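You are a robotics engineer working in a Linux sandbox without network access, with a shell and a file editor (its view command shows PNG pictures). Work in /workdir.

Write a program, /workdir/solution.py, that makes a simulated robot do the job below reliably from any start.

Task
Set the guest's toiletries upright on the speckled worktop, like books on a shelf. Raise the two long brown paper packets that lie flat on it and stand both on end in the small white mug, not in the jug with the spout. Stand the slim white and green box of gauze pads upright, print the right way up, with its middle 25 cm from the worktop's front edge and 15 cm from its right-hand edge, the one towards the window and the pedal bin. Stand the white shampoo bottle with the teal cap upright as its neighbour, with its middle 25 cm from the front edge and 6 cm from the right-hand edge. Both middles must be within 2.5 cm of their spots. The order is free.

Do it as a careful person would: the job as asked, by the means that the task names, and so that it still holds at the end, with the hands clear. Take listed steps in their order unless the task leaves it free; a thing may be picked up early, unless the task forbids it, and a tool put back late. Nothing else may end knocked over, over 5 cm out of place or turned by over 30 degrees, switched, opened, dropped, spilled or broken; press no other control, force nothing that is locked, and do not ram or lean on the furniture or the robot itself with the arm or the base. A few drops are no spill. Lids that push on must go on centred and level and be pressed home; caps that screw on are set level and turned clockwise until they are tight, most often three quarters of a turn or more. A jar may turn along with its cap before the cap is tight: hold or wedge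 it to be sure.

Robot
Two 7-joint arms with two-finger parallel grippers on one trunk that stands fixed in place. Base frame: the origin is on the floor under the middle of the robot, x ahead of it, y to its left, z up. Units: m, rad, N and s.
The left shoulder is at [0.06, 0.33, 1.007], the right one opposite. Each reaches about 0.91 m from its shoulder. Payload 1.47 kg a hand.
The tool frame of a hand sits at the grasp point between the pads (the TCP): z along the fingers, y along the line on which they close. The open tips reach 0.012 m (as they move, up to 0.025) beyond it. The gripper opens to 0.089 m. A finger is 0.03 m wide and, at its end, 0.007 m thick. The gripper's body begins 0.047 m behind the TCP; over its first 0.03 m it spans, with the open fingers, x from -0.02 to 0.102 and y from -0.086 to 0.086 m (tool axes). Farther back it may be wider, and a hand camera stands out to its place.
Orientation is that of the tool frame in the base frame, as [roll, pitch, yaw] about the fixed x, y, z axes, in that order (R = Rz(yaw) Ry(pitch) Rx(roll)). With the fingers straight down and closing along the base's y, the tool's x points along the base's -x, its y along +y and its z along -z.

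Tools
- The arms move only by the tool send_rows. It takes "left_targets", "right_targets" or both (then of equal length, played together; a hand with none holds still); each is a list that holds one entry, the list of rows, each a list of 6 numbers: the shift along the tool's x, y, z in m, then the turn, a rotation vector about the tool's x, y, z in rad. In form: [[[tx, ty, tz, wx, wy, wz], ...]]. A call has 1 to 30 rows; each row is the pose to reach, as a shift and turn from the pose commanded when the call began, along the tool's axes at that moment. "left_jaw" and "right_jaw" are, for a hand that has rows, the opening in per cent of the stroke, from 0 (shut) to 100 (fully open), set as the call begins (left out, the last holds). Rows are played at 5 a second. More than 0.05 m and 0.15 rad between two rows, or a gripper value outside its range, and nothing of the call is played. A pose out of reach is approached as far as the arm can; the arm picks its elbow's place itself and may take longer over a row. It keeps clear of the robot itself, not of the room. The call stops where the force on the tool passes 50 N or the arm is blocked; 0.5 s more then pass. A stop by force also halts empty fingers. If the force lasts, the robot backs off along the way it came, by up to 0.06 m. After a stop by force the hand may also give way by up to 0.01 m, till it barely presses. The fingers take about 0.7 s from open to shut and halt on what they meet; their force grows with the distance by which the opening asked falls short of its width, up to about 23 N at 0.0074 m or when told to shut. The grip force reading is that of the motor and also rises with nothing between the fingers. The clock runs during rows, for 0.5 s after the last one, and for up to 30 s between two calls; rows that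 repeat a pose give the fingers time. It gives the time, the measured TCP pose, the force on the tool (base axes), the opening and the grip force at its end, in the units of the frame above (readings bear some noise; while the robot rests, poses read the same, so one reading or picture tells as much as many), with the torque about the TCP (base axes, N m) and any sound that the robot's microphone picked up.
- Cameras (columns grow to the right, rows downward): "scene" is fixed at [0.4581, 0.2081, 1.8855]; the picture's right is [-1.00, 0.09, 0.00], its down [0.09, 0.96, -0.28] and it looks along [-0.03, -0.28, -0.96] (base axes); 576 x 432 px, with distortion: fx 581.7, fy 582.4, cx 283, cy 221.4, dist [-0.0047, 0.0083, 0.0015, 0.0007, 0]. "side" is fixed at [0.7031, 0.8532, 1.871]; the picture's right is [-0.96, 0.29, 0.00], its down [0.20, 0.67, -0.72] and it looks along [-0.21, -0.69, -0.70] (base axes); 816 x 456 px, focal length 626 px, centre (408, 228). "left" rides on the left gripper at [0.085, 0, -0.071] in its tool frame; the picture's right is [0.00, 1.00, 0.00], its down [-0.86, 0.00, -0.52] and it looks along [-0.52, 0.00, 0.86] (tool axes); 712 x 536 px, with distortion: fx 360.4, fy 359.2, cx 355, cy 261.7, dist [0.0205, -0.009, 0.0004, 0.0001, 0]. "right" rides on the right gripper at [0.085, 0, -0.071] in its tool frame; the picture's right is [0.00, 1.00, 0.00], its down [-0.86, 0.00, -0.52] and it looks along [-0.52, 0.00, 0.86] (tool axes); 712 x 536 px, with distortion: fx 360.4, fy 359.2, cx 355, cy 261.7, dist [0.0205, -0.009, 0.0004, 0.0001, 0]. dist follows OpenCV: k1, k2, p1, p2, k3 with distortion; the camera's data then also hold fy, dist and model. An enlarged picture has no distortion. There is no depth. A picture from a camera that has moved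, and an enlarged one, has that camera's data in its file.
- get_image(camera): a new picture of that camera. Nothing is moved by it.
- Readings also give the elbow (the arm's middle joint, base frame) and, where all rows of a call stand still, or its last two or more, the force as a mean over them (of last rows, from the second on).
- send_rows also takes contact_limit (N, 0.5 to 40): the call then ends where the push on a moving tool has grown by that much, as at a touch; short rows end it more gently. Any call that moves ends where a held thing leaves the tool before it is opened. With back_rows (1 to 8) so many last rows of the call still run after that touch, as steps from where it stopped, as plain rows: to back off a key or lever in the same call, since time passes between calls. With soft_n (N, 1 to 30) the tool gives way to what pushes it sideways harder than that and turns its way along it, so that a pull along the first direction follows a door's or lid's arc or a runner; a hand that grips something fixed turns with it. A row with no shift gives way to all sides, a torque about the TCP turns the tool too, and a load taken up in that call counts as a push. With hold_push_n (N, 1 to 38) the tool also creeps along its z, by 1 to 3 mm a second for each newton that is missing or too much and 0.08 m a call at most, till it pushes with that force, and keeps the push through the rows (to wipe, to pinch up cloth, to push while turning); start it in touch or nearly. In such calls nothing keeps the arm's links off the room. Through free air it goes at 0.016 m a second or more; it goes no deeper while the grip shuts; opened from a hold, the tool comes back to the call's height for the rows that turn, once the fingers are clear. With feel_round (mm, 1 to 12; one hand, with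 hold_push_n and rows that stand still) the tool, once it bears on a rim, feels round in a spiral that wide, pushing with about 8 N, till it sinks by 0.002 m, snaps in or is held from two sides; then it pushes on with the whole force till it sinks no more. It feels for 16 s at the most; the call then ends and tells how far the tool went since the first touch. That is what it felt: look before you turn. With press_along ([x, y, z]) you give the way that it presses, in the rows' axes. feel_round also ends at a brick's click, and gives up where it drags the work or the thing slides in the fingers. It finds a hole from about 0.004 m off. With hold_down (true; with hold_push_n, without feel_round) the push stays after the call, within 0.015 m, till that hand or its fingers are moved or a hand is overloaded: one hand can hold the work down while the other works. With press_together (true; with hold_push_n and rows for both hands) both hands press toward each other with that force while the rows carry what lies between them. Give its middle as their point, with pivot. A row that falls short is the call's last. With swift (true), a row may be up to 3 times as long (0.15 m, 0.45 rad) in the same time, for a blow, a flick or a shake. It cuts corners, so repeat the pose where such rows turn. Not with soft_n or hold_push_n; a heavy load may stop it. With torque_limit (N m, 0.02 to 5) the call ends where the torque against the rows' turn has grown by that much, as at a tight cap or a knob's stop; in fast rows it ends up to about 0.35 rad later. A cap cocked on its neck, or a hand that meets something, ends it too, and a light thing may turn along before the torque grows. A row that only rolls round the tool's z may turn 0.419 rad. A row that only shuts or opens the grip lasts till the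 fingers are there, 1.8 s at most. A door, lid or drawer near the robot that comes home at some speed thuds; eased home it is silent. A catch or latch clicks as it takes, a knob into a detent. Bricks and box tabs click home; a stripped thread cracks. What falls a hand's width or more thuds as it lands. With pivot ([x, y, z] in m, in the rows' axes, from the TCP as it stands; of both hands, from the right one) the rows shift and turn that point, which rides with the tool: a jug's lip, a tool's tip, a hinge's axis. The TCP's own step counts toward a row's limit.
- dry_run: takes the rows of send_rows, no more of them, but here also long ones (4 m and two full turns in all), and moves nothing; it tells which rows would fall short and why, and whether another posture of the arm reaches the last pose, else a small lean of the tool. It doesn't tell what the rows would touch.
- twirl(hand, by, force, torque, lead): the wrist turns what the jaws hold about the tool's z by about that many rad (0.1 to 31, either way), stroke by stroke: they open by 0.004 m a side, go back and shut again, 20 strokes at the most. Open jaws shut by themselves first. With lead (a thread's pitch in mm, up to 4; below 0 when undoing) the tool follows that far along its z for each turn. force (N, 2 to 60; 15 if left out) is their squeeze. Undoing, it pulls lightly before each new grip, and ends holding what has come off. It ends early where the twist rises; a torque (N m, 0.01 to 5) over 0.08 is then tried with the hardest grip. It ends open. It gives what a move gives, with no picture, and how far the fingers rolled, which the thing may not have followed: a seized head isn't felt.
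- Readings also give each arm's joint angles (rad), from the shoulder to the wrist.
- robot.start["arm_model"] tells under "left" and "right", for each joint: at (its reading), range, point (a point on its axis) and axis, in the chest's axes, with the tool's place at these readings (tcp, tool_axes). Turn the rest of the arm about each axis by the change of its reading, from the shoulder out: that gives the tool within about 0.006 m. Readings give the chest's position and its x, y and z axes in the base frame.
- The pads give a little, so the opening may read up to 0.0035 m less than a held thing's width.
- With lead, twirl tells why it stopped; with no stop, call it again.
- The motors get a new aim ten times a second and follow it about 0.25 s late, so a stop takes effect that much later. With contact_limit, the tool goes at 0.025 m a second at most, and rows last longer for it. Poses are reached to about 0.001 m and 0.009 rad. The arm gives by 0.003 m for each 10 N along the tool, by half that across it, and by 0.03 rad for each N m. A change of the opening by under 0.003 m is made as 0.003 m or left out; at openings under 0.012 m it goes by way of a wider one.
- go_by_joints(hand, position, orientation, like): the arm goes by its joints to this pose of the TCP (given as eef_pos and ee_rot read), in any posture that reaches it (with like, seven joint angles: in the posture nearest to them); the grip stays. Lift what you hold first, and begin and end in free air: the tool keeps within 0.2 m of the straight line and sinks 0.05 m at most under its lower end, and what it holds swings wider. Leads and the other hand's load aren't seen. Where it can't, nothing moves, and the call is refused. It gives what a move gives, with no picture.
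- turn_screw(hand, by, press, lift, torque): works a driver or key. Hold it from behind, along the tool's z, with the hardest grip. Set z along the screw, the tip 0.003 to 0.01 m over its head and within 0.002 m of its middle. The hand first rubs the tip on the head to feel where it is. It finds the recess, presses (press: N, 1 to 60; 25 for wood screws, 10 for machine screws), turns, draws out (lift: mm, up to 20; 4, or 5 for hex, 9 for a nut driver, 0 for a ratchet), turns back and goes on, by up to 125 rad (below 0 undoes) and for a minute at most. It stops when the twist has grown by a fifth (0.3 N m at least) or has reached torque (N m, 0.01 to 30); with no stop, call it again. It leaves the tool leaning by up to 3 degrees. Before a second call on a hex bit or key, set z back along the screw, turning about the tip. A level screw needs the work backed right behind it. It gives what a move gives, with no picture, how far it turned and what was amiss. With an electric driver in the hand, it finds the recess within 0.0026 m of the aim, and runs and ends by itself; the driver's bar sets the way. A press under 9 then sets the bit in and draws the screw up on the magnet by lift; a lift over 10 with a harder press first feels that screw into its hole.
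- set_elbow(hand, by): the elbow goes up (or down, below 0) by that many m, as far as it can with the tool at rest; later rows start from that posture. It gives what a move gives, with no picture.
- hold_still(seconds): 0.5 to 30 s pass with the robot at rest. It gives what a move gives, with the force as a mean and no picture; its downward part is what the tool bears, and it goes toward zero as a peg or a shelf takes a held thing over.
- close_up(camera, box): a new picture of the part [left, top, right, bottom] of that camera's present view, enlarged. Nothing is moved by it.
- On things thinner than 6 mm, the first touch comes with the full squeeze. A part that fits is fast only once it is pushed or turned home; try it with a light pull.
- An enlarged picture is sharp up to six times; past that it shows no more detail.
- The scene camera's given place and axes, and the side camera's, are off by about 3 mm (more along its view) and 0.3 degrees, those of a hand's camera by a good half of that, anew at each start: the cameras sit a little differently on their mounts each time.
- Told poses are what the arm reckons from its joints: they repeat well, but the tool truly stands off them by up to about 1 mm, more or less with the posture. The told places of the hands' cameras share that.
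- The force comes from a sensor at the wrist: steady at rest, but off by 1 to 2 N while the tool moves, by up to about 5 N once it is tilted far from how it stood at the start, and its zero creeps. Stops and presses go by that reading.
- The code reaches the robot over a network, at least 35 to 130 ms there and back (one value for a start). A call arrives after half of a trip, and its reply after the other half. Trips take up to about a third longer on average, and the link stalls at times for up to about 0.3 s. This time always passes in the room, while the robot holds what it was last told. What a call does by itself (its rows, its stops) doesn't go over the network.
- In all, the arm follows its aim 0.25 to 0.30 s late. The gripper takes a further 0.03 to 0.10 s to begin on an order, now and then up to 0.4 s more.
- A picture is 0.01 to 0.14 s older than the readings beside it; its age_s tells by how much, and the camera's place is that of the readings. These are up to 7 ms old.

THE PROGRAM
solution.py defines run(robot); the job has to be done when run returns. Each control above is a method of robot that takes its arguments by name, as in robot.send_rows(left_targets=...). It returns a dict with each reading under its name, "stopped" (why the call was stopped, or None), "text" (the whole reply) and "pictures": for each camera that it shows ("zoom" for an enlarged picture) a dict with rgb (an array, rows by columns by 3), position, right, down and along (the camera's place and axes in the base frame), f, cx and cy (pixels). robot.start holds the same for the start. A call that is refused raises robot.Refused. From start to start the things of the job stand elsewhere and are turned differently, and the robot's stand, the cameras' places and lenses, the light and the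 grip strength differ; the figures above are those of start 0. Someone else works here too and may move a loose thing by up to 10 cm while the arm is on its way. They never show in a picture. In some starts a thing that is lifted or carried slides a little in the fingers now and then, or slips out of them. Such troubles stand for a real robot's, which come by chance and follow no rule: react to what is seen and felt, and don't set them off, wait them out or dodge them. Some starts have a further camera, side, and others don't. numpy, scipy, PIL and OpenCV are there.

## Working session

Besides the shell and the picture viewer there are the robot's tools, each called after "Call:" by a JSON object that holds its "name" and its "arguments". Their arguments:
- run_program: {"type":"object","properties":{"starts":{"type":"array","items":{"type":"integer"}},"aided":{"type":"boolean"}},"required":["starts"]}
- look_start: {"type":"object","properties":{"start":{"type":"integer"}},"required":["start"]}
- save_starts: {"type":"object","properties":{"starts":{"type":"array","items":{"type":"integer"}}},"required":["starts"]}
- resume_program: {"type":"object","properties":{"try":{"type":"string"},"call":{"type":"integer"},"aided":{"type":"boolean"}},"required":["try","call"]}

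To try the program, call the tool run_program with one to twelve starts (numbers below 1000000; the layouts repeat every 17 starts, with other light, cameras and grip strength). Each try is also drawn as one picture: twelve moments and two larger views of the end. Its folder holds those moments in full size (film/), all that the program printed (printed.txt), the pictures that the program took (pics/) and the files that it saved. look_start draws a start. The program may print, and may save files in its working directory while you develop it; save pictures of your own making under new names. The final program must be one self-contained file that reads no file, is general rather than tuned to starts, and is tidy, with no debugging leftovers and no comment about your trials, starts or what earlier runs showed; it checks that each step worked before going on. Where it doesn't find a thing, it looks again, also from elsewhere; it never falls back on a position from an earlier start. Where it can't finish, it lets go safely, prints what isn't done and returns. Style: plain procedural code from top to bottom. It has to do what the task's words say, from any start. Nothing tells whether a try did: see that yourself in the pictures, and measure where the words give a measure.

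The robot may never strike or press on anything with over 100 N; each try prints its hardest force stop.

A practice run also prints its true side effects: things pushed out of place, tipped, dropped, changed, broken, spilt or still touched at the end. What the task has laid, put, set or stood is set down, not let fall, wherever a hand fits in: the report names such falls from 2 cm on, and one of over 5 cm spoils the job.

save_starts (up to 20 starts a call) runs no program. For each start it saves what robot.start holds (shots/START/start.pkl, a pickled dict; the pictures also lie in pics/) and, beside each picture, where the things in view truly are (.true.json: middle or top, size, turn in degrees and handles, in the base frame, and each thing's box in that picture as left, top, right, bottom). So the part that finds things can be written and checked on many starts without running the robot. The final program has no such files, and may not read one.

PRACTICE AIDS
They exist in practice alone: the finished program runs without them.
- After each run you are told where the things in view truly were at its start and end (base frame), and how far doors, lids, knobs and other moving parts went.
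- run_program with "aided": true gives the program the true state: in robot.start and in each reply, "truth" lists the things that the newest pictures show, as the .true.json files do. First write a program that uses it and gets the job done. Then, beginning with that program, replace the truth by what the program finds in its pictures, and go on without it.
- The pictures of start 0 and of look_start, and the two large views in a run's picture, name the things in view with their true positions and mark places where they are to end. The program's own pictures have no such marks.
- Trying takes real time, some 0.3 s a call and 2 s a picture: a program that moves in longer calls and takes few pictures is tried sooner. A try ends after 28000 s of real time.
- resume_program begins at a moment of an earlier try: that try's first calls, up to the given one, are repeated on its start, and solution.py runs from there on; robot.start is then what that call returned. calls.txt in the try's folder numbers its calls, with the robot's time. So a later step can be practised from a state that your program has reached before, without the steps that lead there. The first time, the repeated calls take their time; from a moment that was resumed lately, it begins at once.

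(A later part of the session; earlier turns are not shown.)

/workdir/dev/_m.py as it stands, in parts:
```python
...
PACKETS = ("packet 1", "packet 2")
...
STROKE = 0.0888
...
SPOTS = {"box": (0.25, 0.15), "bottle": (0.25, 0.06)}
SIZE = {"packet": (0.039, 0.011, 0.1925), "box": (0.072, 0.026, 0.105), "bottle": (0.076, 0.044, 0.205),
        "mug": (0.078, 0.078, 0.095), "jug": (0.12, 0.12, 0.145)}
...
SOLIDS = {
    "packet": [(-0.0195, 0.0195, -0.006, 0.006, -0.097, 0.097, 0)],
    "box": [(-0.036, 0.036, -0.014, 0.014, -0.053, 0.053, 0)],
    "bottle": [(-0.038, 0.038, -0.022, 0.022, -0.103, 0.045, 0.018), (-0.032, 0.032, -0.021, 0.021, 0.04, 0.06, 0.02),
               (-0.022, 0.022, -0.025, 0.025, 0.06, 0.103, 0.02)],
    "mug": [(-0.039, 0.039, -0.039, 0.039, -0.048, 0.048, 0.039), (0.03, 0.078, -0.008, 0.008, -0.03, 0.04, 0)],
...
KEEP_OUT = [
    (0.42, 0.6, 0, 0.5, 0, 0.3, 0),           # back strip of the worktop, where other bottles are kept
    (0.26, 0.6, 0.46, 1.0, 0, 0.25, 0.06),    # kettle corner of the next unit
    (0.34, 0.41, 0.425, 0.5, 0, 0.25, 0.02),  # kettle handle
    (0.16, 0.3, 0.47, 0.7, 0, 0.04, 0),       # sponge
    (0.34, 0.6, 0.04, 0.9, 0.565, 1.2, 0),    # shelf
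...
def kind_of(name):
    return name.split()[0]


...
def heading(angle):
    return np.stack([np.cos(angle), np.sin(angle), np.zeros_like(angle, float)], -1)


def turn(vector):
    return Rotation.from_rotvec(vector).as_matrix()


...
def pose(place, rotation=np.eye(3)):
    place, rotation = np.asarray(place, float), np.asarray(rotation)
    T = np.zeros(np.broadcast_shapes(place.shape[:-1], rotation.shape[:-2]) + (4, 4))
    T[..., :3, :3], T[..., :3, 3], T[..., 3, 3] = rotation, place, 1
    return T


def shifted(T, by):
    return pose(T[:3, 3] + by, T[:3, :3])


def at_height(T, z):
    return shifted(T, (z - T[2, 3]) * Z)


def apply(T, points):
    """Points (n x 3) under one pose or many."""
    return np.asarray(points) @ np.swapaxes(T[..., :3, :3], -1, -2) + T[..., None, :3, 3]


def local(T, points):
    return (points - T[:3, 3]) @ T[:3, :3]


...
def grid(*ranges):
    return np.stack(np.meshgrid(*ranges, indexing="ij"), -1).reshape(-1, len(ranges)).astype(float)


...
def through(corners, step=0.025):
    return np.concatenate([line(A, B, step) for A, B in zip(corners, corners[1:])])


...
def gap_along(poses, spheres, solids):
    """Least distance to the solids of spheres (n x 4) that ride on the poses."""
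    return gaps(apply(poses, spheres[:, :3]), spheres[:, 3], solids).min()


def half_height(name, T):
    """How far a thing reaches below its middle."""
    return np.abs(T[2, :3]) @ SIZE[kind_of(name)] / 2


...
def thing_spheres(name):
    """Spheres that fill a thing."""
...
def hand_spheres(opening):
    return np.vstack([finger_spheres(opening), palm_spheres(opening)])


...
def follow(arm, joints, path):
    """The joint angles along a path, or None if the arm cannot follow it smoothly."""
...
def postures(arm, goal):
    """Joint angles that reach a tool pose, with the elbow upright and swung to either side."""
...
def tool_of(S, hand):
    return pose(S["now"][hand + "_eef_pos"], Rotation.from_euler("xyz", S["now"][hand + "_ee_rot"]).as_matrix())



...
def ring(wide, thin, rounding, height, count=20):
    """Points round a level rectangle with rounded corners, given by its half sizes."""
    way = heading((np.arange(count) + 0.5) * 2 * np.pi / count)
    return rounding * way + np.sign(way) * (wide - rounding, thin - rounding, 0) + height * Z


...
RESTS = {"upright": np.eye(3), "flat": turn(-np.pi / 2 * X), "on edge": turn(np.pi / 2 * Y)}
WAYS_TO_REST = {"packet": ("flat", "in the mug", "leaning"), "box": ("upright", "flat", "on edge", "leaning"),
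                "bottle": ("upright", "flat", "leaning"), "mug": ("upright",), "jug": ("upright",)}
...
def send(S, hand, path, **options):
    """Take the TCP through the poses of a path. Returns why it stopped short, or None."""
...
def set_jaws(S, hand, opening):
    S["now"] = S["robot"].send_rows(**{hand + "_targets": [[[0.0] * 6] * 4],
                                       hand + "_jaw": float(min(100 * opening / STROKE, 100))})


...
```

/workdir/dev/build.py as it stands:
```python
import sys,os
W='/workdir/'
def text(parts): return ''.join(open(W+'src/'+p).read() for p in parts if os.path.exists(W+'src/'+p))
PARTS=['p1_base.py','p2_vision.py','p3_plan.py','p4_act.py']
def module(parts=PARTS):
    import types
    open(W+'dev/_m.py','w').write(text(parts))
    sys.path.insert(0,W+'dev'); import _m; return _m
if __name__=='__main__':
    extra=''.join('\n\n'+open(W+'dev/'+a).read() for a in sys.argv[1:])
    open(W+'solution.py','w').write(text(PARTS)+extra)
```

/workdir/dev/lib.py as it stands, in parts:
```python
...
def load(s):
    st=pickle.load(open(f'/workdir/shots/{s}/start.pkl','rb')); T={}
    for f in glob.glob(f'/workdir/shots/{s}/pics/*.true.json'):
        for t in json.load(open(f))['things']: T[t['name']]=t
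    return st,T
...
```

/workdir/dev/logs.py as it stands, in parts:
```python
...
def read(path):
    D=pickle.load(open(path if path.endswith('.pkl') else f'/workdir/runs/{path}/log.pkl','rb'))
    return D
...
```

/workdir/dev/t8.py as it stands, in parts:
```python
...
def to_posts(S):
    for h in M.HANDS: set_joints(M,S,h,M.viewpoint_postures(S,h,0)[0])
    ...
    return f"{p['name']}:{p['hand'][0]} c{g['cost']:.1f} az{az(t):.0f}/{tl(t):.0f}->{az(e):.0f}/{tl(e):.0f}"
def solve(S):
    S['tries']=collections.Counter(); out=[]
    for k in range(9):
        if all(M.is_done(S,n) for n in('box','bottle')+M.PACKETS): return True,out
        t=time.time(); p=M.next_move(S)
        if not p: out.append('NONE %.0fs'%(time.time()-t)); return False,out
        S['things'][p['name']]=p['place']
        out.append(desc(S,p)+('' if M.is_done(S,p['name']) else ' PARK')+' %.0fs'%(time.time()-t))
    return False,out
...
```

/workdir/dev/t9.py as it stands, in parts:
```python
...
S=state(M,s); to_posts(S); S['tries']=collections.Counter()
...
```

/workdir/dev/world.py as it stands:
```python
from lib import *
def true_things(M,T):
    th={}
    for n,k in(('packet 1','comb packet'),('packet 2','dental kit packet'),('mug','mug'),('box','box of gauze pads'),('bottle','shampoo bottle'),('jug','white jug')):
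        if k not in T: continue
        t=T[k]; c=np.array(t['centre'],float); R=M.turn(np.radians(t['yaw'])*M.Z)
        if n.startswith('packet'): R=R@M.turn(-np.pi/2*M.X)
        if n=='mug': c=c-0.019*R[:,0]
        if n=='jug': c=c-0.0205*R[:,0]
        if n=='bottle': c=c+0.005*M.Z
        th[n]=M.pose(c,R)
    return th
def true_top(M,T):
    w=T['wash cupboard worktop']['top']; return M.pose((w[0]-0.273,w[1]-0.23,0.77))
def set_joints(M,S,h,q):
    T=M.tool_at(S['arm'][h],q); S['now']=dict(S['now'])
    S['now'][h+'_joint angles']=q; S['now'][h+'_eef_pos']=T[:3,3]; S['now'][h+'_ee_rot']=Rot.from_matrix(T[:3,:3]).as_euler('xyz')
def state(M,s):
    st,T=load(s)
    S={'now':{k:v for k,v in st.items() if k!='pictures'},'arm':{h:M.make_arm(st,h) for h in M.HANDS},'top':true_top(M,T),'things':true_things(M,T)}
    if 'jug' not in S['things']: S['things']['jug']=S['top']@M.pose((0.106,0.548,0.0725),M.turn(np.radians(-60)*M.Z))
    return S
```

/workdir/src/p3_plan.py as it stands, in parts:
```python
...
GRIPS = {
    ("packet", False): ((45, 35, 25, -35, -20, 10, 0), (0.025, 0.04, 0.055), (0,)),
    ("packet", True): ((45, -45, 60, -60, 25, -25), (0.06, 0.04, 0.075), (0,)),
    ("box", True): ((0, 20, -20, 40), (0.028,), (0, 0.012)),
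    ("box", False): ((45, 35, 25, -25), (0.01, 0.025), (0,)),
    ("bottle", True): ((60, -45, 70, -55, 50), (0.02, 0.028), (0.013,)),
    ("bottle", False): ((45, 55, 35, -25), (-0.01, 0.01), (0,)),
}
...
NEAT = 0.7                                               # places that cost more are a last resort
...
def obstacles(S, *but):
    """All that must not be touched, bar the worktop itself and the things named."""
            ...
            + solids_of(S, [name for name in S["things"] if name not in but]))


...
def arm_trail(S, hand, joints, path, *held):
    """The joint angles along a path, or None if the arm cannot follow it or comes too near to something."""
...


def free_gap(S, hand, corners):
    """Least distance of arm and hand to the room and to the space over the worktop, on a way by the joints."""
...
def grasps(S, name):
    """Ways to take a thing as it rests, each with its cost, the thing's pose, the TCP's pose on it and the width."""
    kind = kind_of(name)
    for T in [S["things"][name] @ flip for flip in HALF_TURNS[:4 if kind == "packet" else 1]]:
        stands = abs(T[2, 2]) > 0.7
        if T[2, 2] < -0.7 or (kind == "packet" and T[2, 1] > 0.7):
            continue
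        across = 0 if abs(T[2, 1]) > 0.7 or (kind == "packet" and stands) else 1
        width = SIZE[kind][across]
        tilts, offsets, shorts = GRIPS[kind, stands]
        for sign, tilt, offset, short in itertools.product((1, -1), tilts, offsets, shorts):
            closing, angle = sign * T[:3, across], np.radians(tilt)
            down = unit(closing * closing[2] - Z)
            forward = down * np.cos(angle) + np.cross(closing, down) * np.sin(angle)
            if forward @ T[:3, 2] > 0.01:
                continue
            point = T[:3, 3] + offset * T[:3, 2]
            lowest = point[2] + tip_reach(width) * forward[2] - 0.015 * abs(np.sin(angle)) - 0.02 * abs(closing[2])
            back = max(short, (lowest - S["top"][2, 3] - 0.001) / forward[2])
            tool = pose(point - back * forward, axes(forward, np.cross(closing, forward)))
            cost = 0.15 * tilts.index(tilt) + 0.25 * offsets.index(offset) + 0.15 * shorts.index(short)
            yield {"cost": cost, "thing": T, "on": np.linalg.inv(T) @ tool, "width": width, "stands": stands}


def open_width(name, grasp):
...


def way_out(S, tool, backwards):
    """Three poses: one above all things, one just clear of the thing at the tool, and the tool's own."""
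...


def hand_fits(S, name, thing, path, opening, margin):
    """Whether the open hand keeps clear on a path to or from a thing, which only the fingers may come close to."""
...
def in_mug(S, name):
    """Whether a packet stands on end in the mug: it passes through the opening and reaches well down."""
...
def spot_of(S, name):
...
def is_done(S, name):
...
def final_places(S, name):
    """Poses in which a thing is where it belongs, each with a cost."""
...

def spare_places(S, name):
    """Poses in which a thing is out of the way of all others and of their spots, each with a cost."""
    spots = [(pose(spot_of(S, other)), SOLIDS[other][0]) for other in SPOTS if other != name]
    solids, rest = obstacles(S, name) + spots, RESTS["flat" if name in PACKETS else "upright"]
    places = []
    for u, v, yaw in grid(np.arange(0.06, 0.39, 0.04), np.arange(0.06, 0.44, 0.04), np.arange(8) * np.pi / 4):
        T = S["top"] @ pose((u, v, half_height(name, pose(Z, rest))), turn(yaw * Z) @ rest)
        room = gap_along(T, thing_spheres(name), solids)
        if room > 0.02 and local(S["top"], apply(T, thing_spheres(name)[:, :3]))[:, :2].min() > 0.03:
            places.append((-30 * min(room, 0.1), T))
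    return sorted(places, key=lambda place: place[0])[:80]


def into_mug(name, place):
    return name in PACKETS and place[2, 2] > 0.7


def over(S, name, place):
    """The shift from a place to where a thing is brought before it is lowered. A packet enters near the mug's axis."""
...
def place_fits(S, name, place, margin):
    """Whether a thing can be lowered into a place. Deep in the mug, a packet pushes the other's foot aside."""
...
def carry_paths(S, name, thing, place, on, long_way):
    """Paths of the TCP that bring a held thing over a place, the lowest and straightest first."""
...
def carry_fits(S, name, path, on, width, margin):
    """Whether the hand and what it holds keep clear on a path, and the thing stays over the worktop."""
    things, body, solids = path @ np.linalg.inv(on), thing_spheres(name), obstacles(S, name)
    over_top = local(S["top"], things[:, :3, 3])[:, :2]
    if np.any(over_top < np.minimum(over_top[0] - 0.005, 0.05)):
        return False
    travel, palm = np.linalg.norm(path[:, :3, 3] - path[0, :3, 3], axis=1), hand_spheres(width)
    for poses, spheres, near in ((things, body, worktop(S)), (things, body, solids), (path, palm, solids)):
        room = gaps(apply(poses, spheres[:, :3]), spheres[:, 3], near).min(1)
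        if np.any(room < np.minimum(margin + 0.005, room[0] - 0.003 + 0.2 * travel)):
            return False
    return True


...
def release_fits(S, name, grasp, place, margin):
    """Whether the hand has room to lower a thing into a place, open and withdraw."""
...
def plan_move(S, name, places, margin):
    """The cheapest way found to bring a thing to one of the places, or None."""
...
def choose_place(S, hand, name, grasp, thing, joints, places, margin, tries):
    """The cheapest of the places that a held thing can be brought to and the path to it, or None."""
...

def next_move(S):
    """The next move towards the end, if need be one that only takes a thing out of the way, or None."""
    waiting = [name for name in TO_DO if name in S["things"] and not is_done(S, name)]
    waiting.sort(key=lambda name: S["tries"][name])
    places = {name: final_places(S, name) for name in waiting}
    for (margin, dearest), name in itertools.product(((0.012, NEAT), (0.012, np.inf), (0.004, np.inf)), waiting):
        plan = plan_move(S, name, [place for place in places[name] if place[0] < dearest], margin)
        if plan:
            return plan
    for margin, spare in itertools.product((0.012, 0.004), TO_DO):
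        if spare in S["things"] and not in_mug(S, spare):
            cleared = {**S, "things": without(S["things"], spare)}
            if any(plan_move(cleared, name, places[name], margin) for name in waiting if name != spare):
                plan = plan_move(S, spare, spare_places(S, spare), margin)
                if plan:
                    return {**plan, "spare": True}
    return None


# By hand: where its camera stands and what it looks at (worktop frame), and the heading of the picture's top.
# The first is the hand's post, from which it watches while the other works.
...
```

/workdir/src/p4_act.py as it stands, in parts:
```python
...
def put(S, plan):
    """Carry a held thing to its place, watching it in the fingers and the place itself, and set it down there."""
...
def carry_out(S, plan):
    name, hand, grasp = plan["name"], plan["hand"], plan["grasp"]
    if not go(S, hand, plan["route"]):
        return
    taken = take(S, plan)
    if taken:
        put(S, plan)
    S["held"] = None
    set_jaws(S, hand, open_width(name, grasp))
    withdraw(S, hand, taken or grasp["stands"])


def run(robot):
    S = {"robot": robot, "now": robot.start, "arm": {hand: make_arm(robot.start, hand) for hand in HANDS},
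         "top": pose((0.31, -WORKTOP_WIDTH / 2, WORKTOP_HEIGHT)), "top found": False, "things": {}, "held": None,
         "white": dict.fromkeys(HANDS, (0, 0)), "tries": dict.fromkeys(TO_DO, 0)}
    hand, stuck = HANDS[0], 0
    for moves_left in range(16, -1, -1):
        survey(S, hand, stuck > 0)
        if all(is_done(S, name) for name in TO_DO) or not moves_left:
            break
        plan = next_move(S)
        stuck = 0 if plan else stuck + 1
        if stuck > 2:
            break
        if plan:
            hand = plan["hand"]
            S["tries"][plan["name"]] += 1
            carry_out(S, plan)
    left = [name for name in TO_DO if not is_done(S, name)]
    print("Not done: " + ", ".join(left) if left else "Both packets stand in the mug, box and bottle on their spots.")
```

```bash
cd /workdir/dev; cat t9.py; cat > t10.py <<'EOF'
from t8 import *
# mode: lay box or bottle down at a random place between start and spot, or move one thing by up to 10 cm
mode=sys.argv[1]
for seed in map(int,sys.argv[2:]):
    rng=np.random.default_rng(seed); S=state(M,seed%17); to_posts(S); th=S['things']
    if mode in('box','bottle'):
        name=mode
        if mode=='bottle' and rng.random()<0.7:
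            T=M.pose(M.spot_of(S,'box'))
            if M.gap_along(T,M.thing_spheres('box'),M.obstacles(S,'box'))>0.005: th['box']=T
        while True:
            p=th[name][:3,3]+(M.spot_of(S,name)-th[name][:3,3])*rng.random(); a=rng.uniform(0,2*np.pi); R=M.turn(a*M.Z)@M.RESTS['flat']
            T=M.pose(p+R[:,2]*M.SIZE[name][2]/2+rng.normal(size=3)*0.01,R); T=M.at_height(T,0.77+M.half_height(name,T))
            if M.gap_along(T,M.thing_spheres(name),M.obstacles(S,name))>0.0 and M.local(S['top'],T[:3,3])[:2].min()>0.02: break
    else:
        name=rng.choice(['box','bottle','packet 1','packet 2','mug','mug'])
        while True:
            T=M.pose(th[name][:3,3]+rng.uniform(0.05,0.1)*M.heading(np.array(rng.uniform(0,6.3))),M.turn(rng.uniform(-.5,.5)*M.Z)@th[name][:3,:3])
            uv=M.local(S['top'],M.apply(T,M.thing_spheres(name)[:,:3]))[:,:2]
            if M.gap_along(T,M.thing_spheres(name),M.obstacles(S,name))>0.01 and uv.min()>0.02 and uv[:,1].max()<0.46: break
    th[name]=T; t=time.time()
    ok,out=solve(S); print(seed,name,M.local(S['top'],T[:3,3])[:2],'%.0f'%np.degrees(np.arctan2(T[1,2],T[0,2])),ok,[o.split(':')[0]+('*' if 'PARK' in o else '') for o in out],'%.0fs'%(time.time()-t),flush=True)
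EOF
export OMP_NUM_THREADS=1 OPENBLAS_NUM_THREADS=1; (timeout 560 python t10.py box $(seq 0 16) > a.txt &  timeout 560 python t10.py bottle $(seq 0 16) > b.txt; wait); cat a.txt b.txt | cut -c1-200
```

```text
from t8 import *
s=int(sys.argv[1]); name=sys.argv[2]; margin=float(sys.argv[3])
S=state(M,s); to_posts(S); S['tries']=collections.Counter()
for n in sys.argv[4:]:
    S['things'][n]=M.pose(M.spot_of(S,n))
places=[(c,p) for c,p in M.final_places(S,name) if M.place_fits(S,name,p,margin)]
print(len(places))
for g in M.grasps(S,name):
    T=g['thing']@g['on']; corners=M.way_out(S,T,g['stands']); path=M.through(corners,0.015); op=M.open_width(name,g)
    own=[(g['thing'],x) for x in M.SOLIDS[M.kind_of(name)]]
    o=f"c{g['cost']:.2f} z{T[:3,2]} x{T[2,0]:.1f} obs {M.gap_along(path,M.hand_spheres(op),M.obstacles(S,name)):.3f} own {M.gap_along(path,M.palm_spheres(op),own):.3f} top {M.gap_along(path,M.palm_spheres(op),M.worktop(S)):.3f}"
    if M.hand_fits(S,name,g['thing'],path,op,margin):
        fits=[p for c,p in places if M.release_fits(S,name,g,p,margin)]
        o+=f' fits {len(fits)}'
        for h in M.HANDS:
            o+=' '+h+':'
            for q in M.postures(S['arm'][h],corners[0]):
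                tr=M.follow(S['arm'][h],q,M.through(corners))
                if tr is None: o+='F'; continue
                if M.arm_trail(S,h,q,M.through(corners)) is None: o+='A'; continue
                if M.free_gap(S,h,[q,q])<0.02: o+='H'; continue
                o+='+' if M.choose_place(S,h,name,g,g['thing'],tr[-1],places,margin,3) else 'P'
    print(o)
0 box [0.16 0.14] -173 True ['bottle', 'packet 1', 'box', 'packet 2'] 3s
1 box [0.2  0.23] 72 False ['bottle', 'packet 2', 'NONE 5s'] 5s
2 box [0.1  0.14] -163 True ['bottle', 'packet 1', 'packet 2', 'box'] 3s
3 box [0.08 0.29] 175 True ['box', 'bottle', 'packet 2', 'packet 1'] 66s
4 box [0.18 0.24] 79 True ['bottle', 'packet 1', 'box', 'packet 2'] 1s
5 box [0.27 0.19] 21 False ['bottle', 'packet 1', 'packet 2', 'NONE 0s'] 1s
6 box [0.18 0.19] 36 False ['bottle', 'packet 1', 'packet 2', 'NONE 7s'] 23s
7 box [0.22 0.17] 53 True ['bottle', 'box', 'packet 1', 'packet 2'] 2s
8 box [0.09 0.17] -177 True ['bottle', 'packet 2', 'box', 'packet 1'] 1s
9 box [0.16 0.24] 113 True ['box', 'bottle', 'packet 1', 'packet 2'] 1s
10 box [0.2  0.22] -22 True ['box', 'packet 1', 'bottle', 'packet 2'] 1s
11 box [0.13 0.02] -90 False ['box', 'bottle', 'packet 2', 'NONE 2s'] 4s
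12 box [0.09 0.21] -75 True ['bottle', 'packet 1', 'packet 2', 'box'] 16s
13 box [0.28 0.11] -49 False ['packet 1', 'packet 2', 'NONE 2s'] 11s
14 box [0.07 0.16] 156 True ['box', 'bottle', 'packet 2', 'packet 1'] 22s
15 box [0.24 0.16] 24 False ['bottle', 'packet 1', 'packet 2', 'NONE 0s'] 9s
16 box [0.3  0.13] -31 False ['bottle', 'packet 1', 'packet 2', 'NONE 0s'] 8s
0 bottle [0.25 0.04] -7 False ['packet 1', 'packet 2', 'NONE 0s'] 2s
1 bottle [0.1  0.04] -170 True ['bottle', 'packet 1', 'box', 'packet 2'] 0s
2 bottle [0.08 0.1 ] 168 True ['packet 1', 'packet 2', 'bottle'] 6s
3 bottle [0.04 0.16] 148 True ['box', 'bottle', 'packet 2', 'packet 1'] 71s
4 bottle [0.28 0.14] 64 False ['packet 1', 'packet 2', 'NONE 1s'] 1s
5 bottle [0.23 0.16] 47 False ['packet 1', 'packet 2', 'NONE 1s'] 4s
6 bottle [0.11 0.02] -137 False ['packet 1', 'packet 2', 'NONE 0s'] 3s
7 bottle [0.11 0.1 ] 26 True ['packet 1', 'packet 2', 'box*', 'box', 'bottle'] 1s
8 bottle [0.11 0.11] 157 True ['bottle', 'packet 1', 'packet 2'] 3s
9 bottle [0.26 0.06] -16 False ['box', 'packet 1', 'packet 2', 'NONE 0s'] 1s
10 bottle [0.18 0.02] -37 False ['box', 'packet 2', 'NONE 1s'] 2s
11 bottle [0.04 0.2 ] 96 False ['box', 'bottle', 'packet 2', 'NONE 2s'] 2s
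12 bottle [0.16 0.11] 158 True ['bottle', 'packet 1', 'box', 'packet 2'] 1s
13 bottle [0.2  0.17] 91 True ['packet 2', 'box', 'packet 1', 'box*', 'bottle', 'box'] 142s
14 bottle [0.28 0.05] -17 False ['box', 'packet 2', 'packet 1', 'NONE 0s'] 5s
15 bottle [0.21 0.04] -9 True ['packet 1', 'packet 2', 'bottle'] 9s
16 bottle [0.12 0.12] 146 True ['bottle', 'packet 1', 'packet 2'] 8s
```

```bash
cd /workdir/dev; python - <<'EOF'
p='../src/p3_plan.py'; s=open(p).read()
a=s.index('def spare_places'); b=s.index('def into_mug')
s=s[:a]+'''def spare_places(S, name):
    """Poses in which a thing is clear of all others and their spots, each with a cost.

    It rests there as it does now. A lying thing is easiest to raise when its top points at the robot.
    """
    spots = [(pose(spot_of(S, other)), SOLIDS[other][0]) for other in SPOTS if other != name]
    solids, body, places = obstacles(S, name) + spots, thing_spheres(name), []
    rest = max((RESTS[way] for way in WAYS_TO_REST[kind_of(name)] if way in RESTS),
               key=lambda rotation: abs(rotation[2] @ S["things"][name][2, :3]))
    for u, v, yaw in grid(np.arange(0.06, 0.39, 0.04), np.arange(0.06, 0.44, 0.04), np.arange(8) * np.pi / 4):
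        T = S["top"] @ pose((u, v, half_height(name, pose(Z, rest))), turn(yaw * Z) @ rest)
        room = gap_along(T, body, solids)
        if room > 0.015 and local(S["top"], apply(T, body[:, :3]))[:, :2].min() > 0.03:
            places.append((2 * T[0, 2] - 30 * min(room, 0.08), T))
    return sorted(places, key=lambda place: place[0])[:80]


'''+s[b:]
a=s.index('def next_move'); b=s.index('# By hand: where its camera')
s=s[:a]+'''def direct_move(S):
    """A move that brings a thing to where it belongs, or None. What has been put aside comes last."""
    waiting = sorted((name for name in TO_DO if name in S["things"] and not is_done(S, name)), key=S["tries"].get)
    attempts = itertools.product(((0.012, NEAT), (0.012, np.inf), (0.004, np.inf)), waiting)
    for (margin, dearest), name in sorted(attempts, key=lambda attempt: attempt[1] == S["aside"]):
        plan = plan_move(S, name, [place for place in final_places(S, name) if place[0] < dearest], margin)
        if plan:
            return plan
    return None


def next_move(S):
    """The next move towards the end, if need be one that only puts a thing aside or turns it, or None."""
    plan, last_resort = direct_move(S), None
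    if plan:
        return plan
    for name in sorted((name for name in TO_DO if name in S["things"] and not in_mug(S, name)),
                       key=lambda name: (is_done(S, name), S["tries"][name])):
        places = spare_places(S, name)
        plan = plan_move(S, name, places, 0.012) or plan_move(S, name, places, 0.004)
        if plan:
            plan["spare"] = True
            after = direct_move({**S, "things": {**S["things"], name: plan["place"]}, "aside": name})
            if after and not is_done(S, after["name"]):
                return plan
            if not is_done(S, name) and S["tries"][name] < 4:
                last_resort = last_resort or plan
    return last_resort


'''+s[b:]
s=s.replace('("box", False): ((45, 35, 25, -25), (0.01, 0.025), (0,))','("box", False): ((45, 35, 25, -45, -25, 0), (0.01, 0.025), (0,))')
s=s.replace('("bottle", False): ((45, 55, 35, -25), (-0.01, 0.01), (0,))','("bottle", False): ((35, 45, 20, -35, -20, 0), (-0.01, 0.01), (0,))')
open(p,'w').write(s)
p='../src/p4_act.py'; s=open(p).read()
s=s.replace('''"tries": dict.fromkeys(TO_DO, 0)}''','''"tries": dict.fromkeys(TO_DO, 0), "aside": None}''')
s=s.replace('''            S["tries"][plan["name"]] += 1
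''','''            S["tries"][plan["name"]] += 1
            S["aside"] = plan["name"] if plan["spare"] else S["aside"]
''')
open(p,'w').write(s)
s=open('t8.py').read()
s=s.replace("S['tries']=collections.Counter(); out=[]","S['tries']=dict.fromkeys(M.TO_DO,0); S['aside']=None; out=[]").replace("        S['things'][p['name']]=p['place']\n","        S['things'][p['name']]=p['place']; S['tries'][p['name']]+=1\n        if p['spare']: S['aside']=p['name']\n")
open('t8.py','w').write(s)
EOF
export OMP_NUM_THREADS=1 OPENBLAS_NUM_THREADS=1; (timeout 570 python t10.py box 1 5 6 11 13 15 16 > a.txt &  timeout 570 python t10.py bottle 0 4 5 6 9 10 11 14 > b.txt; wait); cat a.txt b.txt | cut -c1-200
```

```text
1 box [0.2  0.23] 72 False ['bottle', 'packet 2', 'packet 1*', 'packet 1', 'NONE 5s'] 12s
5 box [0.27 0.19] 21 False ['bottle', 'packet 1', 'packet 2', 'NONE 0s'] 1s
6 box [0.18 0.19] 36 True ['bottle', 'packet 1', 'packet 2', 'box'] 18s
11 box [0.13 0.02] -90 False ['box', 'bottle', 'packet 2', 'NONE 1s'] 3s
13 box [0.28 0.11] -49 True ['box', 'bottle', 'packet 1', 'packet 2'] 9s
15 box [0.24 0.16] 24 True ['box', 'bottle', 'packet 1', 'packet 2'] 8s
16 box [0.3  0.13] -31 False ['bottle', 'packet 1', 'packet 2', 'NONE 1s'] 9s
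0 bottle [0.25 0.04] -7 True ['bottle', 'packet 1', 'packet 2'] 2s
4 bottle [0.28 0.14] 64 False ['packet 1', 'packet 2', 'box*', 'box*', 'box*', 'box*', 'NONE 9s'] 48s
5 bottle [0.23 0.16] 47 False ['packet 1', 'packet 2', 'box*', 'box*', 'box*', 'box*', 'NONE 10s'] 49s
6 bottle [0.11 0.02] -137 True ['bottle', 'packet 1', 'packet 2'] 3s
9 bottle [0.26 0.06] -16 True ['box', 'packet 1', 'packet 2', 'bottle'] 1s
10 bottle [0.18 0.02] -37 False ['box', 'packet 2', 'NONE 1s'] 1s
11 bottle [0.04 0.2 ] 96 False ['box', 'bottle', 'packet 2', 'NONE 1s'] 2s
14 bottle [0.28 0.05] -17 True ['box', 'bottle', 'packet 2', 'packet 1'] 5s
```

```bash
cd /workdir/dev; python - <<'EOF'
s=open('t10.py').read()
s=s.replace("ok,out=solve(S);","ok,out=solve(S); ok or pickle.dump(S,open(f'fail_{mode}{seed}.pkl','wb'));")
open('t10.py','w').write(s)
EOF
cat > t11.py <<'EOF'
from t8 import *
ims=[]
for f in sys.argv[1:]:
    S=pickle.load(open(f'fail_{f}.pkl','rb')); im=np.full((420,420,3),255,np.uint8)
    P=lambda p:(np.c_[330-600*M.local(S['top'],p)[:,1]*1+30,380-600*M.local(S['top'],p)[:,0]]).astype(np.int32)
    def sol(T,s,c):
        r=M.ring((s[1]-s[0])/2,(s[3]-s[2])/2,s[6],0,16)+((s[0]+s[1])/2,(s[2]+s[3])/2,0)
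        cv2.polylines(im,[cv2.convexHull(P(M.apply(T,np.vstack([r+s[4]*M.Z,r+s[5]*M.Z]))))],True,c,1)
    for s in M.FURNITURE+M.KEEP_OUT[:4]: sol(S['top'],s,(150,150,150))
    for n,T in S['things'].items():
        for s in M.SOLIDS[M.kind_of(n)]: sol(T,s,(0,150,0) if n not in M.TO_DO or M.is_done(S,n) else (0,0,255))
        cv2.circle(im,tuple(map(int,P(M.apply(T,[(0,0,0.05)]))[0])),2,(0,0,0),-1)
    cv2.putText(im,f,(5,15),0,0.5,(0,0,0)); ims.append(im)
    for name in [n for n in M.TO_DO if not M.is_done(S,n)]:
        G=list(M.grasps(S,name)); ok=[g for g in G if M.hand_fits(S,name,g['thing'],M.through(M.way_out(S,g['thing']@g['on'],g['stands']),0.015),M.open_width(name,g),0.004)]
        reach=[g for g in ok if any(M.arm_trail(S,h,q,M.through(c)) is not None for c in [M.way_out(S,g['thing']@g['on'],g['stands'])] for h in M.HANDS for q in M.postures(S['arm'][h],c[0]))]
        print(f,name,'grasps',len(G),'fit',len(ok),'reach',len(reach),'spare',len(M.spare_places(S,name)))
while len(ims)%3: ims.append(ims[0]*0)
cv2.imwrite('v.png',np.vstack([np.hstack(ims[i:i+3]) for i in range(0,len(ims),3)]))
EOF
export OMP_NUM_THREADS=1 OPENBLAS_NUM_THREADS=1; (timeout 570 python t10.py box 1 5 11 16 > a.txt &  timeout 570 python t10.py bottle 4 10 > b.txt; wait); python t11.py box1 box5 box11 box16 bottle4 bottle10
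```

```text
box1 box grasps 14 fit 1 reach 1 spare 80
box5 box grasps 14 fit 0 reach 0 spare 80
box11 packet 1 grasps 48 fit 1 reach 0 spare 80
box16 box grasps 14 fit 0 reach 0 spare 80
bottle4 box grasps 16 fit 14 reach 14 spare 80
bottle4 bottle grasps 14 fit 4 reach 3 spare 80
bottle10 bottle grasps 14 fit 0 reach 0 spare 68
bottle10 packet 1 grasps 48 fit 0 reach 0 spare 80
```

View /workdir/dev/v.png

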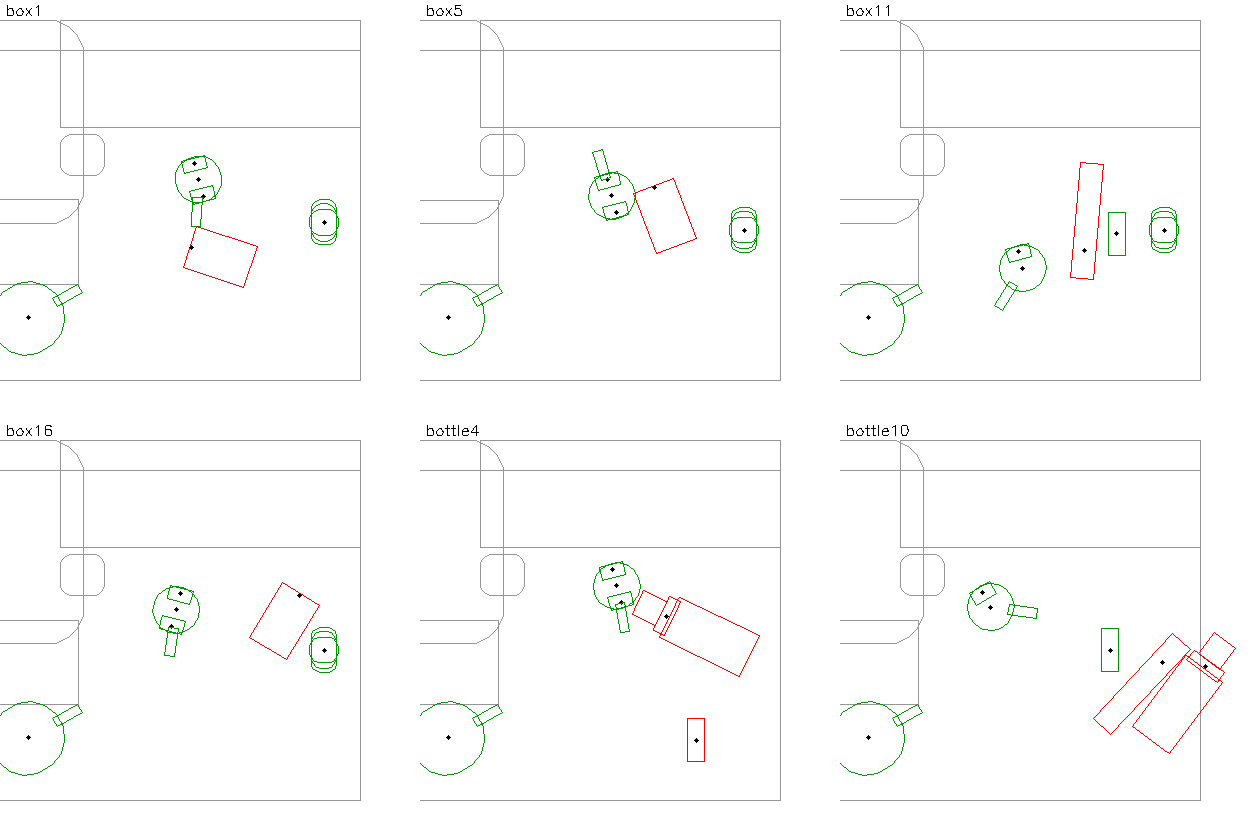

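```bash
cd /workdir/dev; python - <<'EOF'
p='../src/p3_plan.py'; s=open(p).read()
a=s.index('def direct_move'); b=s.index('# By hand: where its camera')
s=s[:a]+'''def direct_move(S, names):
    """A move that brings one of the things to where it belongs, by a neat and roomy way if there is one."""
    for (margin, dearest), name in itertools.product(((0.012, NEAT), (0.012, np.inf), (0.004, np.inf)), names):
        plan = plan_move(S, name, [place for place in final_places(S, name) if place[0] < dearest], margin)
        if plan:
            return plan
    return None


def spare_move(S, stuck):
    """A move that puts aside one of the things that are stuck, or something near them or their places."""
    ends = [T[:3, 3] for name in stuck for _, place in final_places(S, name)[:1] for T in (S["things"][name], place)]
    distances = {name: cdist([T[:3, 3]], ends).min() for name, T in S["things"].items()
                 if ends and name in TO_DO and name not in S["aside"] and not in_mug(S, name)}
    for name, margin in itertools.product(sorted(distances, key=distances.get), (0.012, 0.004, 0.001)):
        plan = distances[name] < 0.2 and plan_move(S, name, spare_places(S, name), margin)
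        if plan:
            return {**plan, "spare": True}
    return None


def next_move(S):
    """The next move towards the end, or None. What has been put aside is fetched back last."""
    waiting = sorted((name for name in TO_DO if name in S["things"] and not is_done(S, name)), key=S["tries"].get)
    groups = [[name for name in waiting if name not in S["aside"]]] + [[name] for name in S["aside"] if name in waiting]
    for names in groups:
        plan = direct_move(S, names) or spare_move(S, names)
        if plan:
            return plan
    return None


'''+s[b:]
s=s.replace('("box", False): ((45, 35, 25, -45, -25, 0), (0.01, 0.025), (0,))','("box", False): ((45, 35, 25, -45, -25, 0), (0.01, 0.025, -0.025), (0,))')
s=s.replace('(-0.01, 0.01), (0,))','(-0.01, 0.01, -0.04), (0,))')
s=s.replace('(0.025, 0.04, 0.055), (0,))','(0.025, 0.04, 0.055, 0.075), (0,))')
s=s.replace("if forward @ T[:3, 2] > 0.01:","if forward @ T[:3, 2] > 0.01 and kind == \"packet\":")
open(p,'w').write(s)
p='../src/p4_act.py'; s=open(p).read()
s=s.replace('"aside": None}','"aside": []}')
s=s.replace('''            S["aside"] = plan["name"] if plan["spare"] else S["aside"]
''','')
s=s.replace('''    if taken:
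        put(S, plan)
''','''    if taken:
        put(S, plan)
        S["aside"] += [name] * plan["spare"]
''')
open(p,'w').write(s)
s=open('t8.py').read()
s=s.replace("S['aside']=None","S['aside']=[]").replace("S['aside']=p['name']","S['aside'].append(p['name'])").replace("def solve(S):","def solve(S,meddle=None):").replace("range(9)","range(13)")
s=s.replace("        S['things'][p['name']]=p['place'];","        if meddle and meddle(S,p,k): S['tries'][p['name']]+=1; out.append(p['name']+' MOVED:'); continue\n        S['things'][p['name']]=p['place'];")
open('t8.py','w').write(s)
EOF
cat > t12.py <<'EOF'
from t8 import *
for seed in map(int,sys.argv[1:]):
    rng=np.random.default_rng(seed); S=state(M,seed%17); to_posts(S); th=S['things']; when=rng.integers(4)
    def meddle(S,p,k):
        if k!=when: return False
        name='mug' if p['name'] in M.PACKETS and rng.random()<0.25 and not any(M.in_mug(S,n) for n in M.PACKETS) else p['name']
        for _ in range(999):
            T=M.pose(th[name][:3,3]+rng.uniform(0.05,0.1)*M.heading(np.array(rng.uniform(0,6.3))),M.turn(rng.uniform(-.5,.5)*M.Z)@th[name][:3,:3])
            uv=M.local(S['top'],M.apply(T,M.thing_spheres(name)[:,:3]))[:,:2]
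            if M.gap_along(T,M.thing_spheres(name),M.obstacles(S,name))>0.008 and uv.min()>0.02 and uv[:,1].max()<0.46: th[name]=T; break
        return True
    t=time.time(); ok,out=solve(S,meddle); ok or pickle.dump(S,open(f'fail_move{seed}.pkl','wb'))
    print(seed,ok,[o.split(':')[0].replace('packet ','p')+('*' if 'PARK' in o else '') for o in out],'%.0fs'%(time.time()-t),flush=True)
EOF
export OMP_NUM_THREADS=1 OPENBLAS_NUM_THREADS=1; ( (python t10.py box 1 5 11 16 $(seq 17 28);  python t10.py bottle 4 5 10 11 $(seq 17 28)) > a.txt 2>&1 &  python t12.py $(seq 0 50) > b.txt 2>&1; wait); cat a.txt | cut -c1-170 | sed 's/packet /p/g'; grep -v "True \[[^*]*\]" b.txt; wc -l b.txt
```

```text
Still running in the background as job /tmp/bash_jobs.1000/20a398e2f0a5 (pid 4373).
```

```bash
cat /tmp/bash_jobs.1000/20a398e2f0a5/stdout | sed "s/'//g"
```

```text
1 box [0.2  0.23] 72 False [bottle, p2, p1*, bottle*, p1, bottle, NONE 54s] 180s
5 box [0.27 0.19] 21 False [bottle, p1, p2, bottle*, bottle, NONE 9s] 29s
11 box [0.13 0.02] -90 True [box, bottle, p2, p1] 4s
16 box [0.3  0.13] -31 True [bottle, p1, p2, box*, box] 16s
17 box [0.14 0.09] -116 True [bottle, box, p1, p2] 4s
18 box [0.17 0.24] -4 True [bottle, p1, p2, box] 17s
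19 box [0.26 0.18] 11 True [bottle, p1, p2, box] 13s
20 box [0.27 0.2 ] 23 True [bottle, p1, p2, box*, box] 15s
21 box [0.1  0.21] 163 True [bottle, p1, box, p2] 3s
22 box [0.11 0.22] 162 True [box, bottle, p1, p2] 2s
23 box [0.24 0.1 ] -39 True [p1, p2, box, bottle] 12s
24 box [0.22 0.16] 45 True [box, bottle, p1, p2] 1s
25 box [0.05 0.18] 178 True [bottle, p1, box, p2] 1s
26 box [0.14 0.19] 174 True [box, bottle, p1, p2] 1s
27 box [0.23 0.22] 94 True [p1, box, bottle, p2] 5s
28 box [0.2  0.11] 25 True [box, bottle, p2, p1] 3s
4 bottle [0.28 0.14] 64 False [p1, p2, box*, NONE 58s] 83s
5 bottle [0.23 0.16] 47 False [p1, p2, box*, NONE 74s] 100s
10 bottle [0.18 0.02] -37 True [box, p1, bottle, p2] 1s
11 bottle [0.04 0.2 ] 96 True [box, bottle, p2, p1] 2s
17 bottle [0.26 0.06] -5 True [box, p1, p2, bottle*, bottle] 2s
18 bottle [0.11 0.06] -169 True [bottle, p1, box, p2] 0s
19 bottle [0.13 0.05] -171 True [bottle, p1, p2] 2s
20 bottle [0.07 0.15] 134 True [box, bottle, p2, p1] 83s
21 bottle [0.29 0.03] -14 True [bottle, p1, box, p2] 2s
22 bottle [0.09 0.18] 122 True [bottle, p1, p2] 0s
23 bottle [0.12 0.15] 136 True [bottle, p1, p2] 3s
24 bottle [0.2  0.05] -12 True [bottle, p1, p2] 1s
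25 bottle [0.04 0.11] 168 True [bottle, p1, p2] 5s
26 bottle [0.13 0.18] 114 True [bottle, p1, p2] 2s
27 bottle [0.13 0.03] -37 True [p1, bottle, p2] 1s
28 bottle [0.25 0.06] -13 True [box, p2, p1, box*, bottle, box] 4s
2 False [box, bottle, p1, p2 MOVED, NONE 1s] 1s
13 True [box, bottle, p1, p2 MOVED, p2*, p2] 59s
51 b.txt
```

```bash
cd /workdir/dev; export OMP_NUM_THREADS=1 OPENBLAS_NUM_THREADS=1; python t11.py move2 bottle4 bottle5 box1 box5; cat > t13.py <<'EOF'
from t8 import *
f,name=sys.argv[1:3]; S=pickle.load(open(f'fail_{f}.pkl','rb')); margin=0.004
places=[(c,p) for c,p in M.spare_places(S,name) if M.place_fits(S,name,p,margin)]
print(len(places),M.local(S['top'],S['things'][name][:3,3]),[(M.local(S['top'],p[:3,3])[:2],p[:2,2]) for c,p in places[:3]])
for g in M.grasps(S,name):
    T=g['thing']@g['on']; corners=M.way_out(S,T,g['stands']); path=M.through(corners,0.015); op=M.open_width(name,g)
    o=f"c{g['cost']:.2f} z{T[:3,2]} x{T[2,0]:.1f}"
    if M.hand_fits(S,name,g['thing'],path,op,margin):
        fits=[p for c,p in places if M.release_fits(S,name,g,p,margin)]
        o+=f' fits {len(fits)}'
        for h in M.HANDS:
            o+=' '+h+':'
            for q in M.postures(S['arm'][h],corners[0]):
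                tr=M.follow(S['arm'][h],q,M.through(corners))
                if tr is None: o+='F'; continue
                if M.arm_trail(S,h,q,M.through(corners)) is None: o+='A'; continue
                if M.free_gap(S,h,[q,q])<0.02: o+='H'; continue
                o+='+' if M.choose_place(S,h,name,g,g['thing'],tr[-1],places,margin,3) else 'P'
        if fits: o+=' carry '+str([int(M.carry_fits(S,name,p,g['on'],g['width'],margin)) for p in M.carry_paths(S,name,g['thing'],fits[0],g['on'],False)][::5])
        print(o)
EOF
python t13.py bottle4 bottle | head -12; python t13.py move2 "packet 2" | head
```

```text
move2 packet 2 grasps 64 fit 3 reach 0 spare 80
bottle4 box grasps 16 fit 14 reach 14 spare 80
bottle4 bottle grasps 36 fit 16 reach 15 spare 80
bottle5 box grasps 16 fit 14 reach 14 spare 80
bottle5 bottle grasps 36 fit 16 reach 15 spare 40
box1 box grasps 36 fit 15 reach 13 spare 80
box5 box grasps 36 fit 4 reach 4 spare 80
80 [0.28 0.14 0.02] [(array([0.14, 0.34]), array([-1.,  0.])), (array([0.1 , 0.34]), array([-0.71,  0.71])), (array([0.14, 0.38]), array([-1.,  0.]))]
c0.00 z[ 0.25  0.52 -0.82] x0.6 fits 46 left: right:PPPPP carry [0, 0, 0, 0]
c0.25 z[ 0.25  0.52 -0.82] x0.6 fits 56 left: right:PPPPP carry [0, 0, 0, 0]
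c0.50 z[ 0.25  0.52 -0.82] x0.6 fits 39 left: right:PPPPP carry [0, 0, 0, 0]
c0.30 z[ 0.15  0.31 -0.94] x0.3 fits 73 left: right:PPPPP carry [0, 0, 0, 0]
c0.55 z[ 0.15  0.31 -0.94] x0.3 fits 70 left: right:PPPPP carry [0, 0, 0, 0]
c0.80 z[ 0.15  0.31 -0.94] x0.3 fits 57 left: right:PPPPP carry [0, 0, 0, 0]
c0.75 z[ 0.  0. -1.] x0.0 fits 73 left: right:PPPPP carry [0, 0, 0, 0]
c1.25 z[ 0.  0. -1.] x0.0 fits 74 left: right:PPPPP carry [0, 0, 0, 0]
c0.30 z[-0.15 -0.31 -0.94] x0.3 fits 71 left: right: carry [0, 0, 0, 0]
c0.80 z[-0.15 -0.31 -0.94] x0.3 fits 70 left: right:PPPP carry [0, 0, 0, 0]
c0.60 z[ 0.15  0.31 -0.94] x-0.3 fits 60 left: right:PPPPP carry [0, 0, 0, 0]
80 [0.16 0.43 0.01] [(array([0.14, 0.26]), array([-1.,  0.])), (array([0.18, 0.26]), array([-1.,  0.])), (array([0.26, 0.26]), array([-1.,  0.]))]
c1.20 z[ 0.57 -0.01 -0.82] x-0.6 fits 49 left: right:AAAAA carry [0, 0, 1, 1]
c0.75 z[ 0.71 -0.02 -0.71] x0.7 fits 46 left: right:AAAAA carry [0, 0, 1, 1]
c0.90 z[ 0.57 -0.01 -0.82] x0.6 fits 51 left: right:AAAAA carry [0, 0, 1, 1]
```

View /workdir/dev/v.png

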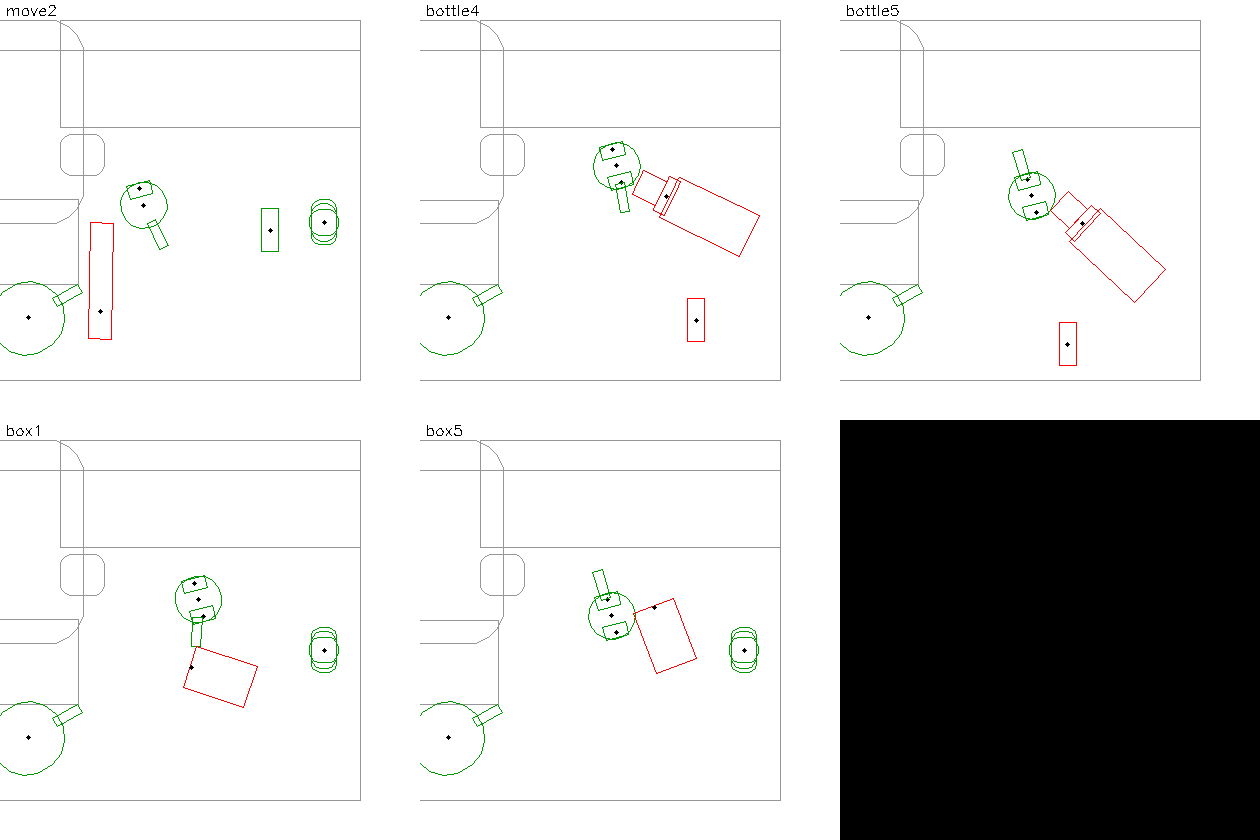

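```bash
cd /workdir/dev; python - <<'EOF'
p='../src/p3_plan.py'; s=open(p).read()
s=s.replace('''    travel, palm = np.linalg.norm(path[:, :3, 3] - path[0, :3, 3], axis=1), hand_spheres(width)
''','''    plan_view, palm = apply(things, body[:, :3])[..., :2], hand_spheres(width)
    travel = np.linalg.norm(plan_view - plan_view[0], axis=-1).max(1)
''')
open(p,'w').write(s)
EOF
cat > topple.py <<'EOF'
# test hook: the first time the box or the bottle is carried, it is tipped and let go half way
_put = put; _DONE = set()
def put(S, plan):
    name, hand, grasp = plan['name'], plan['hand'], plan['grasp']
    dice = np.random.default_rng(int(abs(S['robot'].start['right_eef_pos'][0]) * 1e5) + len(name))
    if name in PACKETS or _DONE or (name == 'box' and dice.random() < 0.5): return _put(S, plan)
    _DONE.add(name); _D['plans'][-1] += '(toppled)'
    T = S['things'][name]; mid = shifted(T, (plan['place'][:3, 3] - T[:3, 3]) * dice.uniform(0.3, 0.9) + 0.02 * Z)
    sign = np.sign(T[1, 1]) if name == 'bottle' else dice.choice([-1, 1])
    if name == 'bottle': mid = pose(mid[:3, 3], turn(dice.uniform(-1.2, 0) * Z) @ mid[:3, :3]); sign = np.sign(mid[:3, 1] @ (0.3, 1, 0))
    tipped = pose(mid[:3, 3], mid[:3, :3] @ turn(-sign * 0.42 * X))
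    send(S, hand, through([tool_of(S, hand), shifted(T, 0.03 * Z) @ grasp['on'], mid @ grasp['on'], tipped @ grasp['on']]))
    set_jaws(S, hand, STROKE)
EOF
export OMP_NUM_THREADS=1 OPENBLAS_NUM_THREADS=1; (python t10.py box 1 5 > a.txt 2>&1 &  python t10.py bottle 4 5 > b.txt 2>&1; wait); cat a.txt b.txt | cut -c1-170 | sed 's/packet /p/g'; python build.py hook.py topple.py
```

```text
1 box [0.2  0.23] 72 True ['bottle', 'p2', 'p1', 'box*', 'box'] 22s
/workdir/dev/t8.py:9: RuntimeWarning: invalid value encountered in arccos
  az=lambda T: np.degrees(np.arctan2(T[1,2],T[0,2])); tl=lambda T: np.degrees(np.arccos(-T[2,2]))*(1 if T[2,0]>=0 else -1)
5 box [0.27 0.19] 21 True ['bottle', 'p1', 'p2', 'box*', 'box'] 3s
4 bottle [0.28 0.14] 64 True ['p1', 'bottle', 'box', 'p2'] 1s
5 bottle [0.23 0.16] 47 True ['bottle', 'box', 'p1', 'p2'] 1s
```

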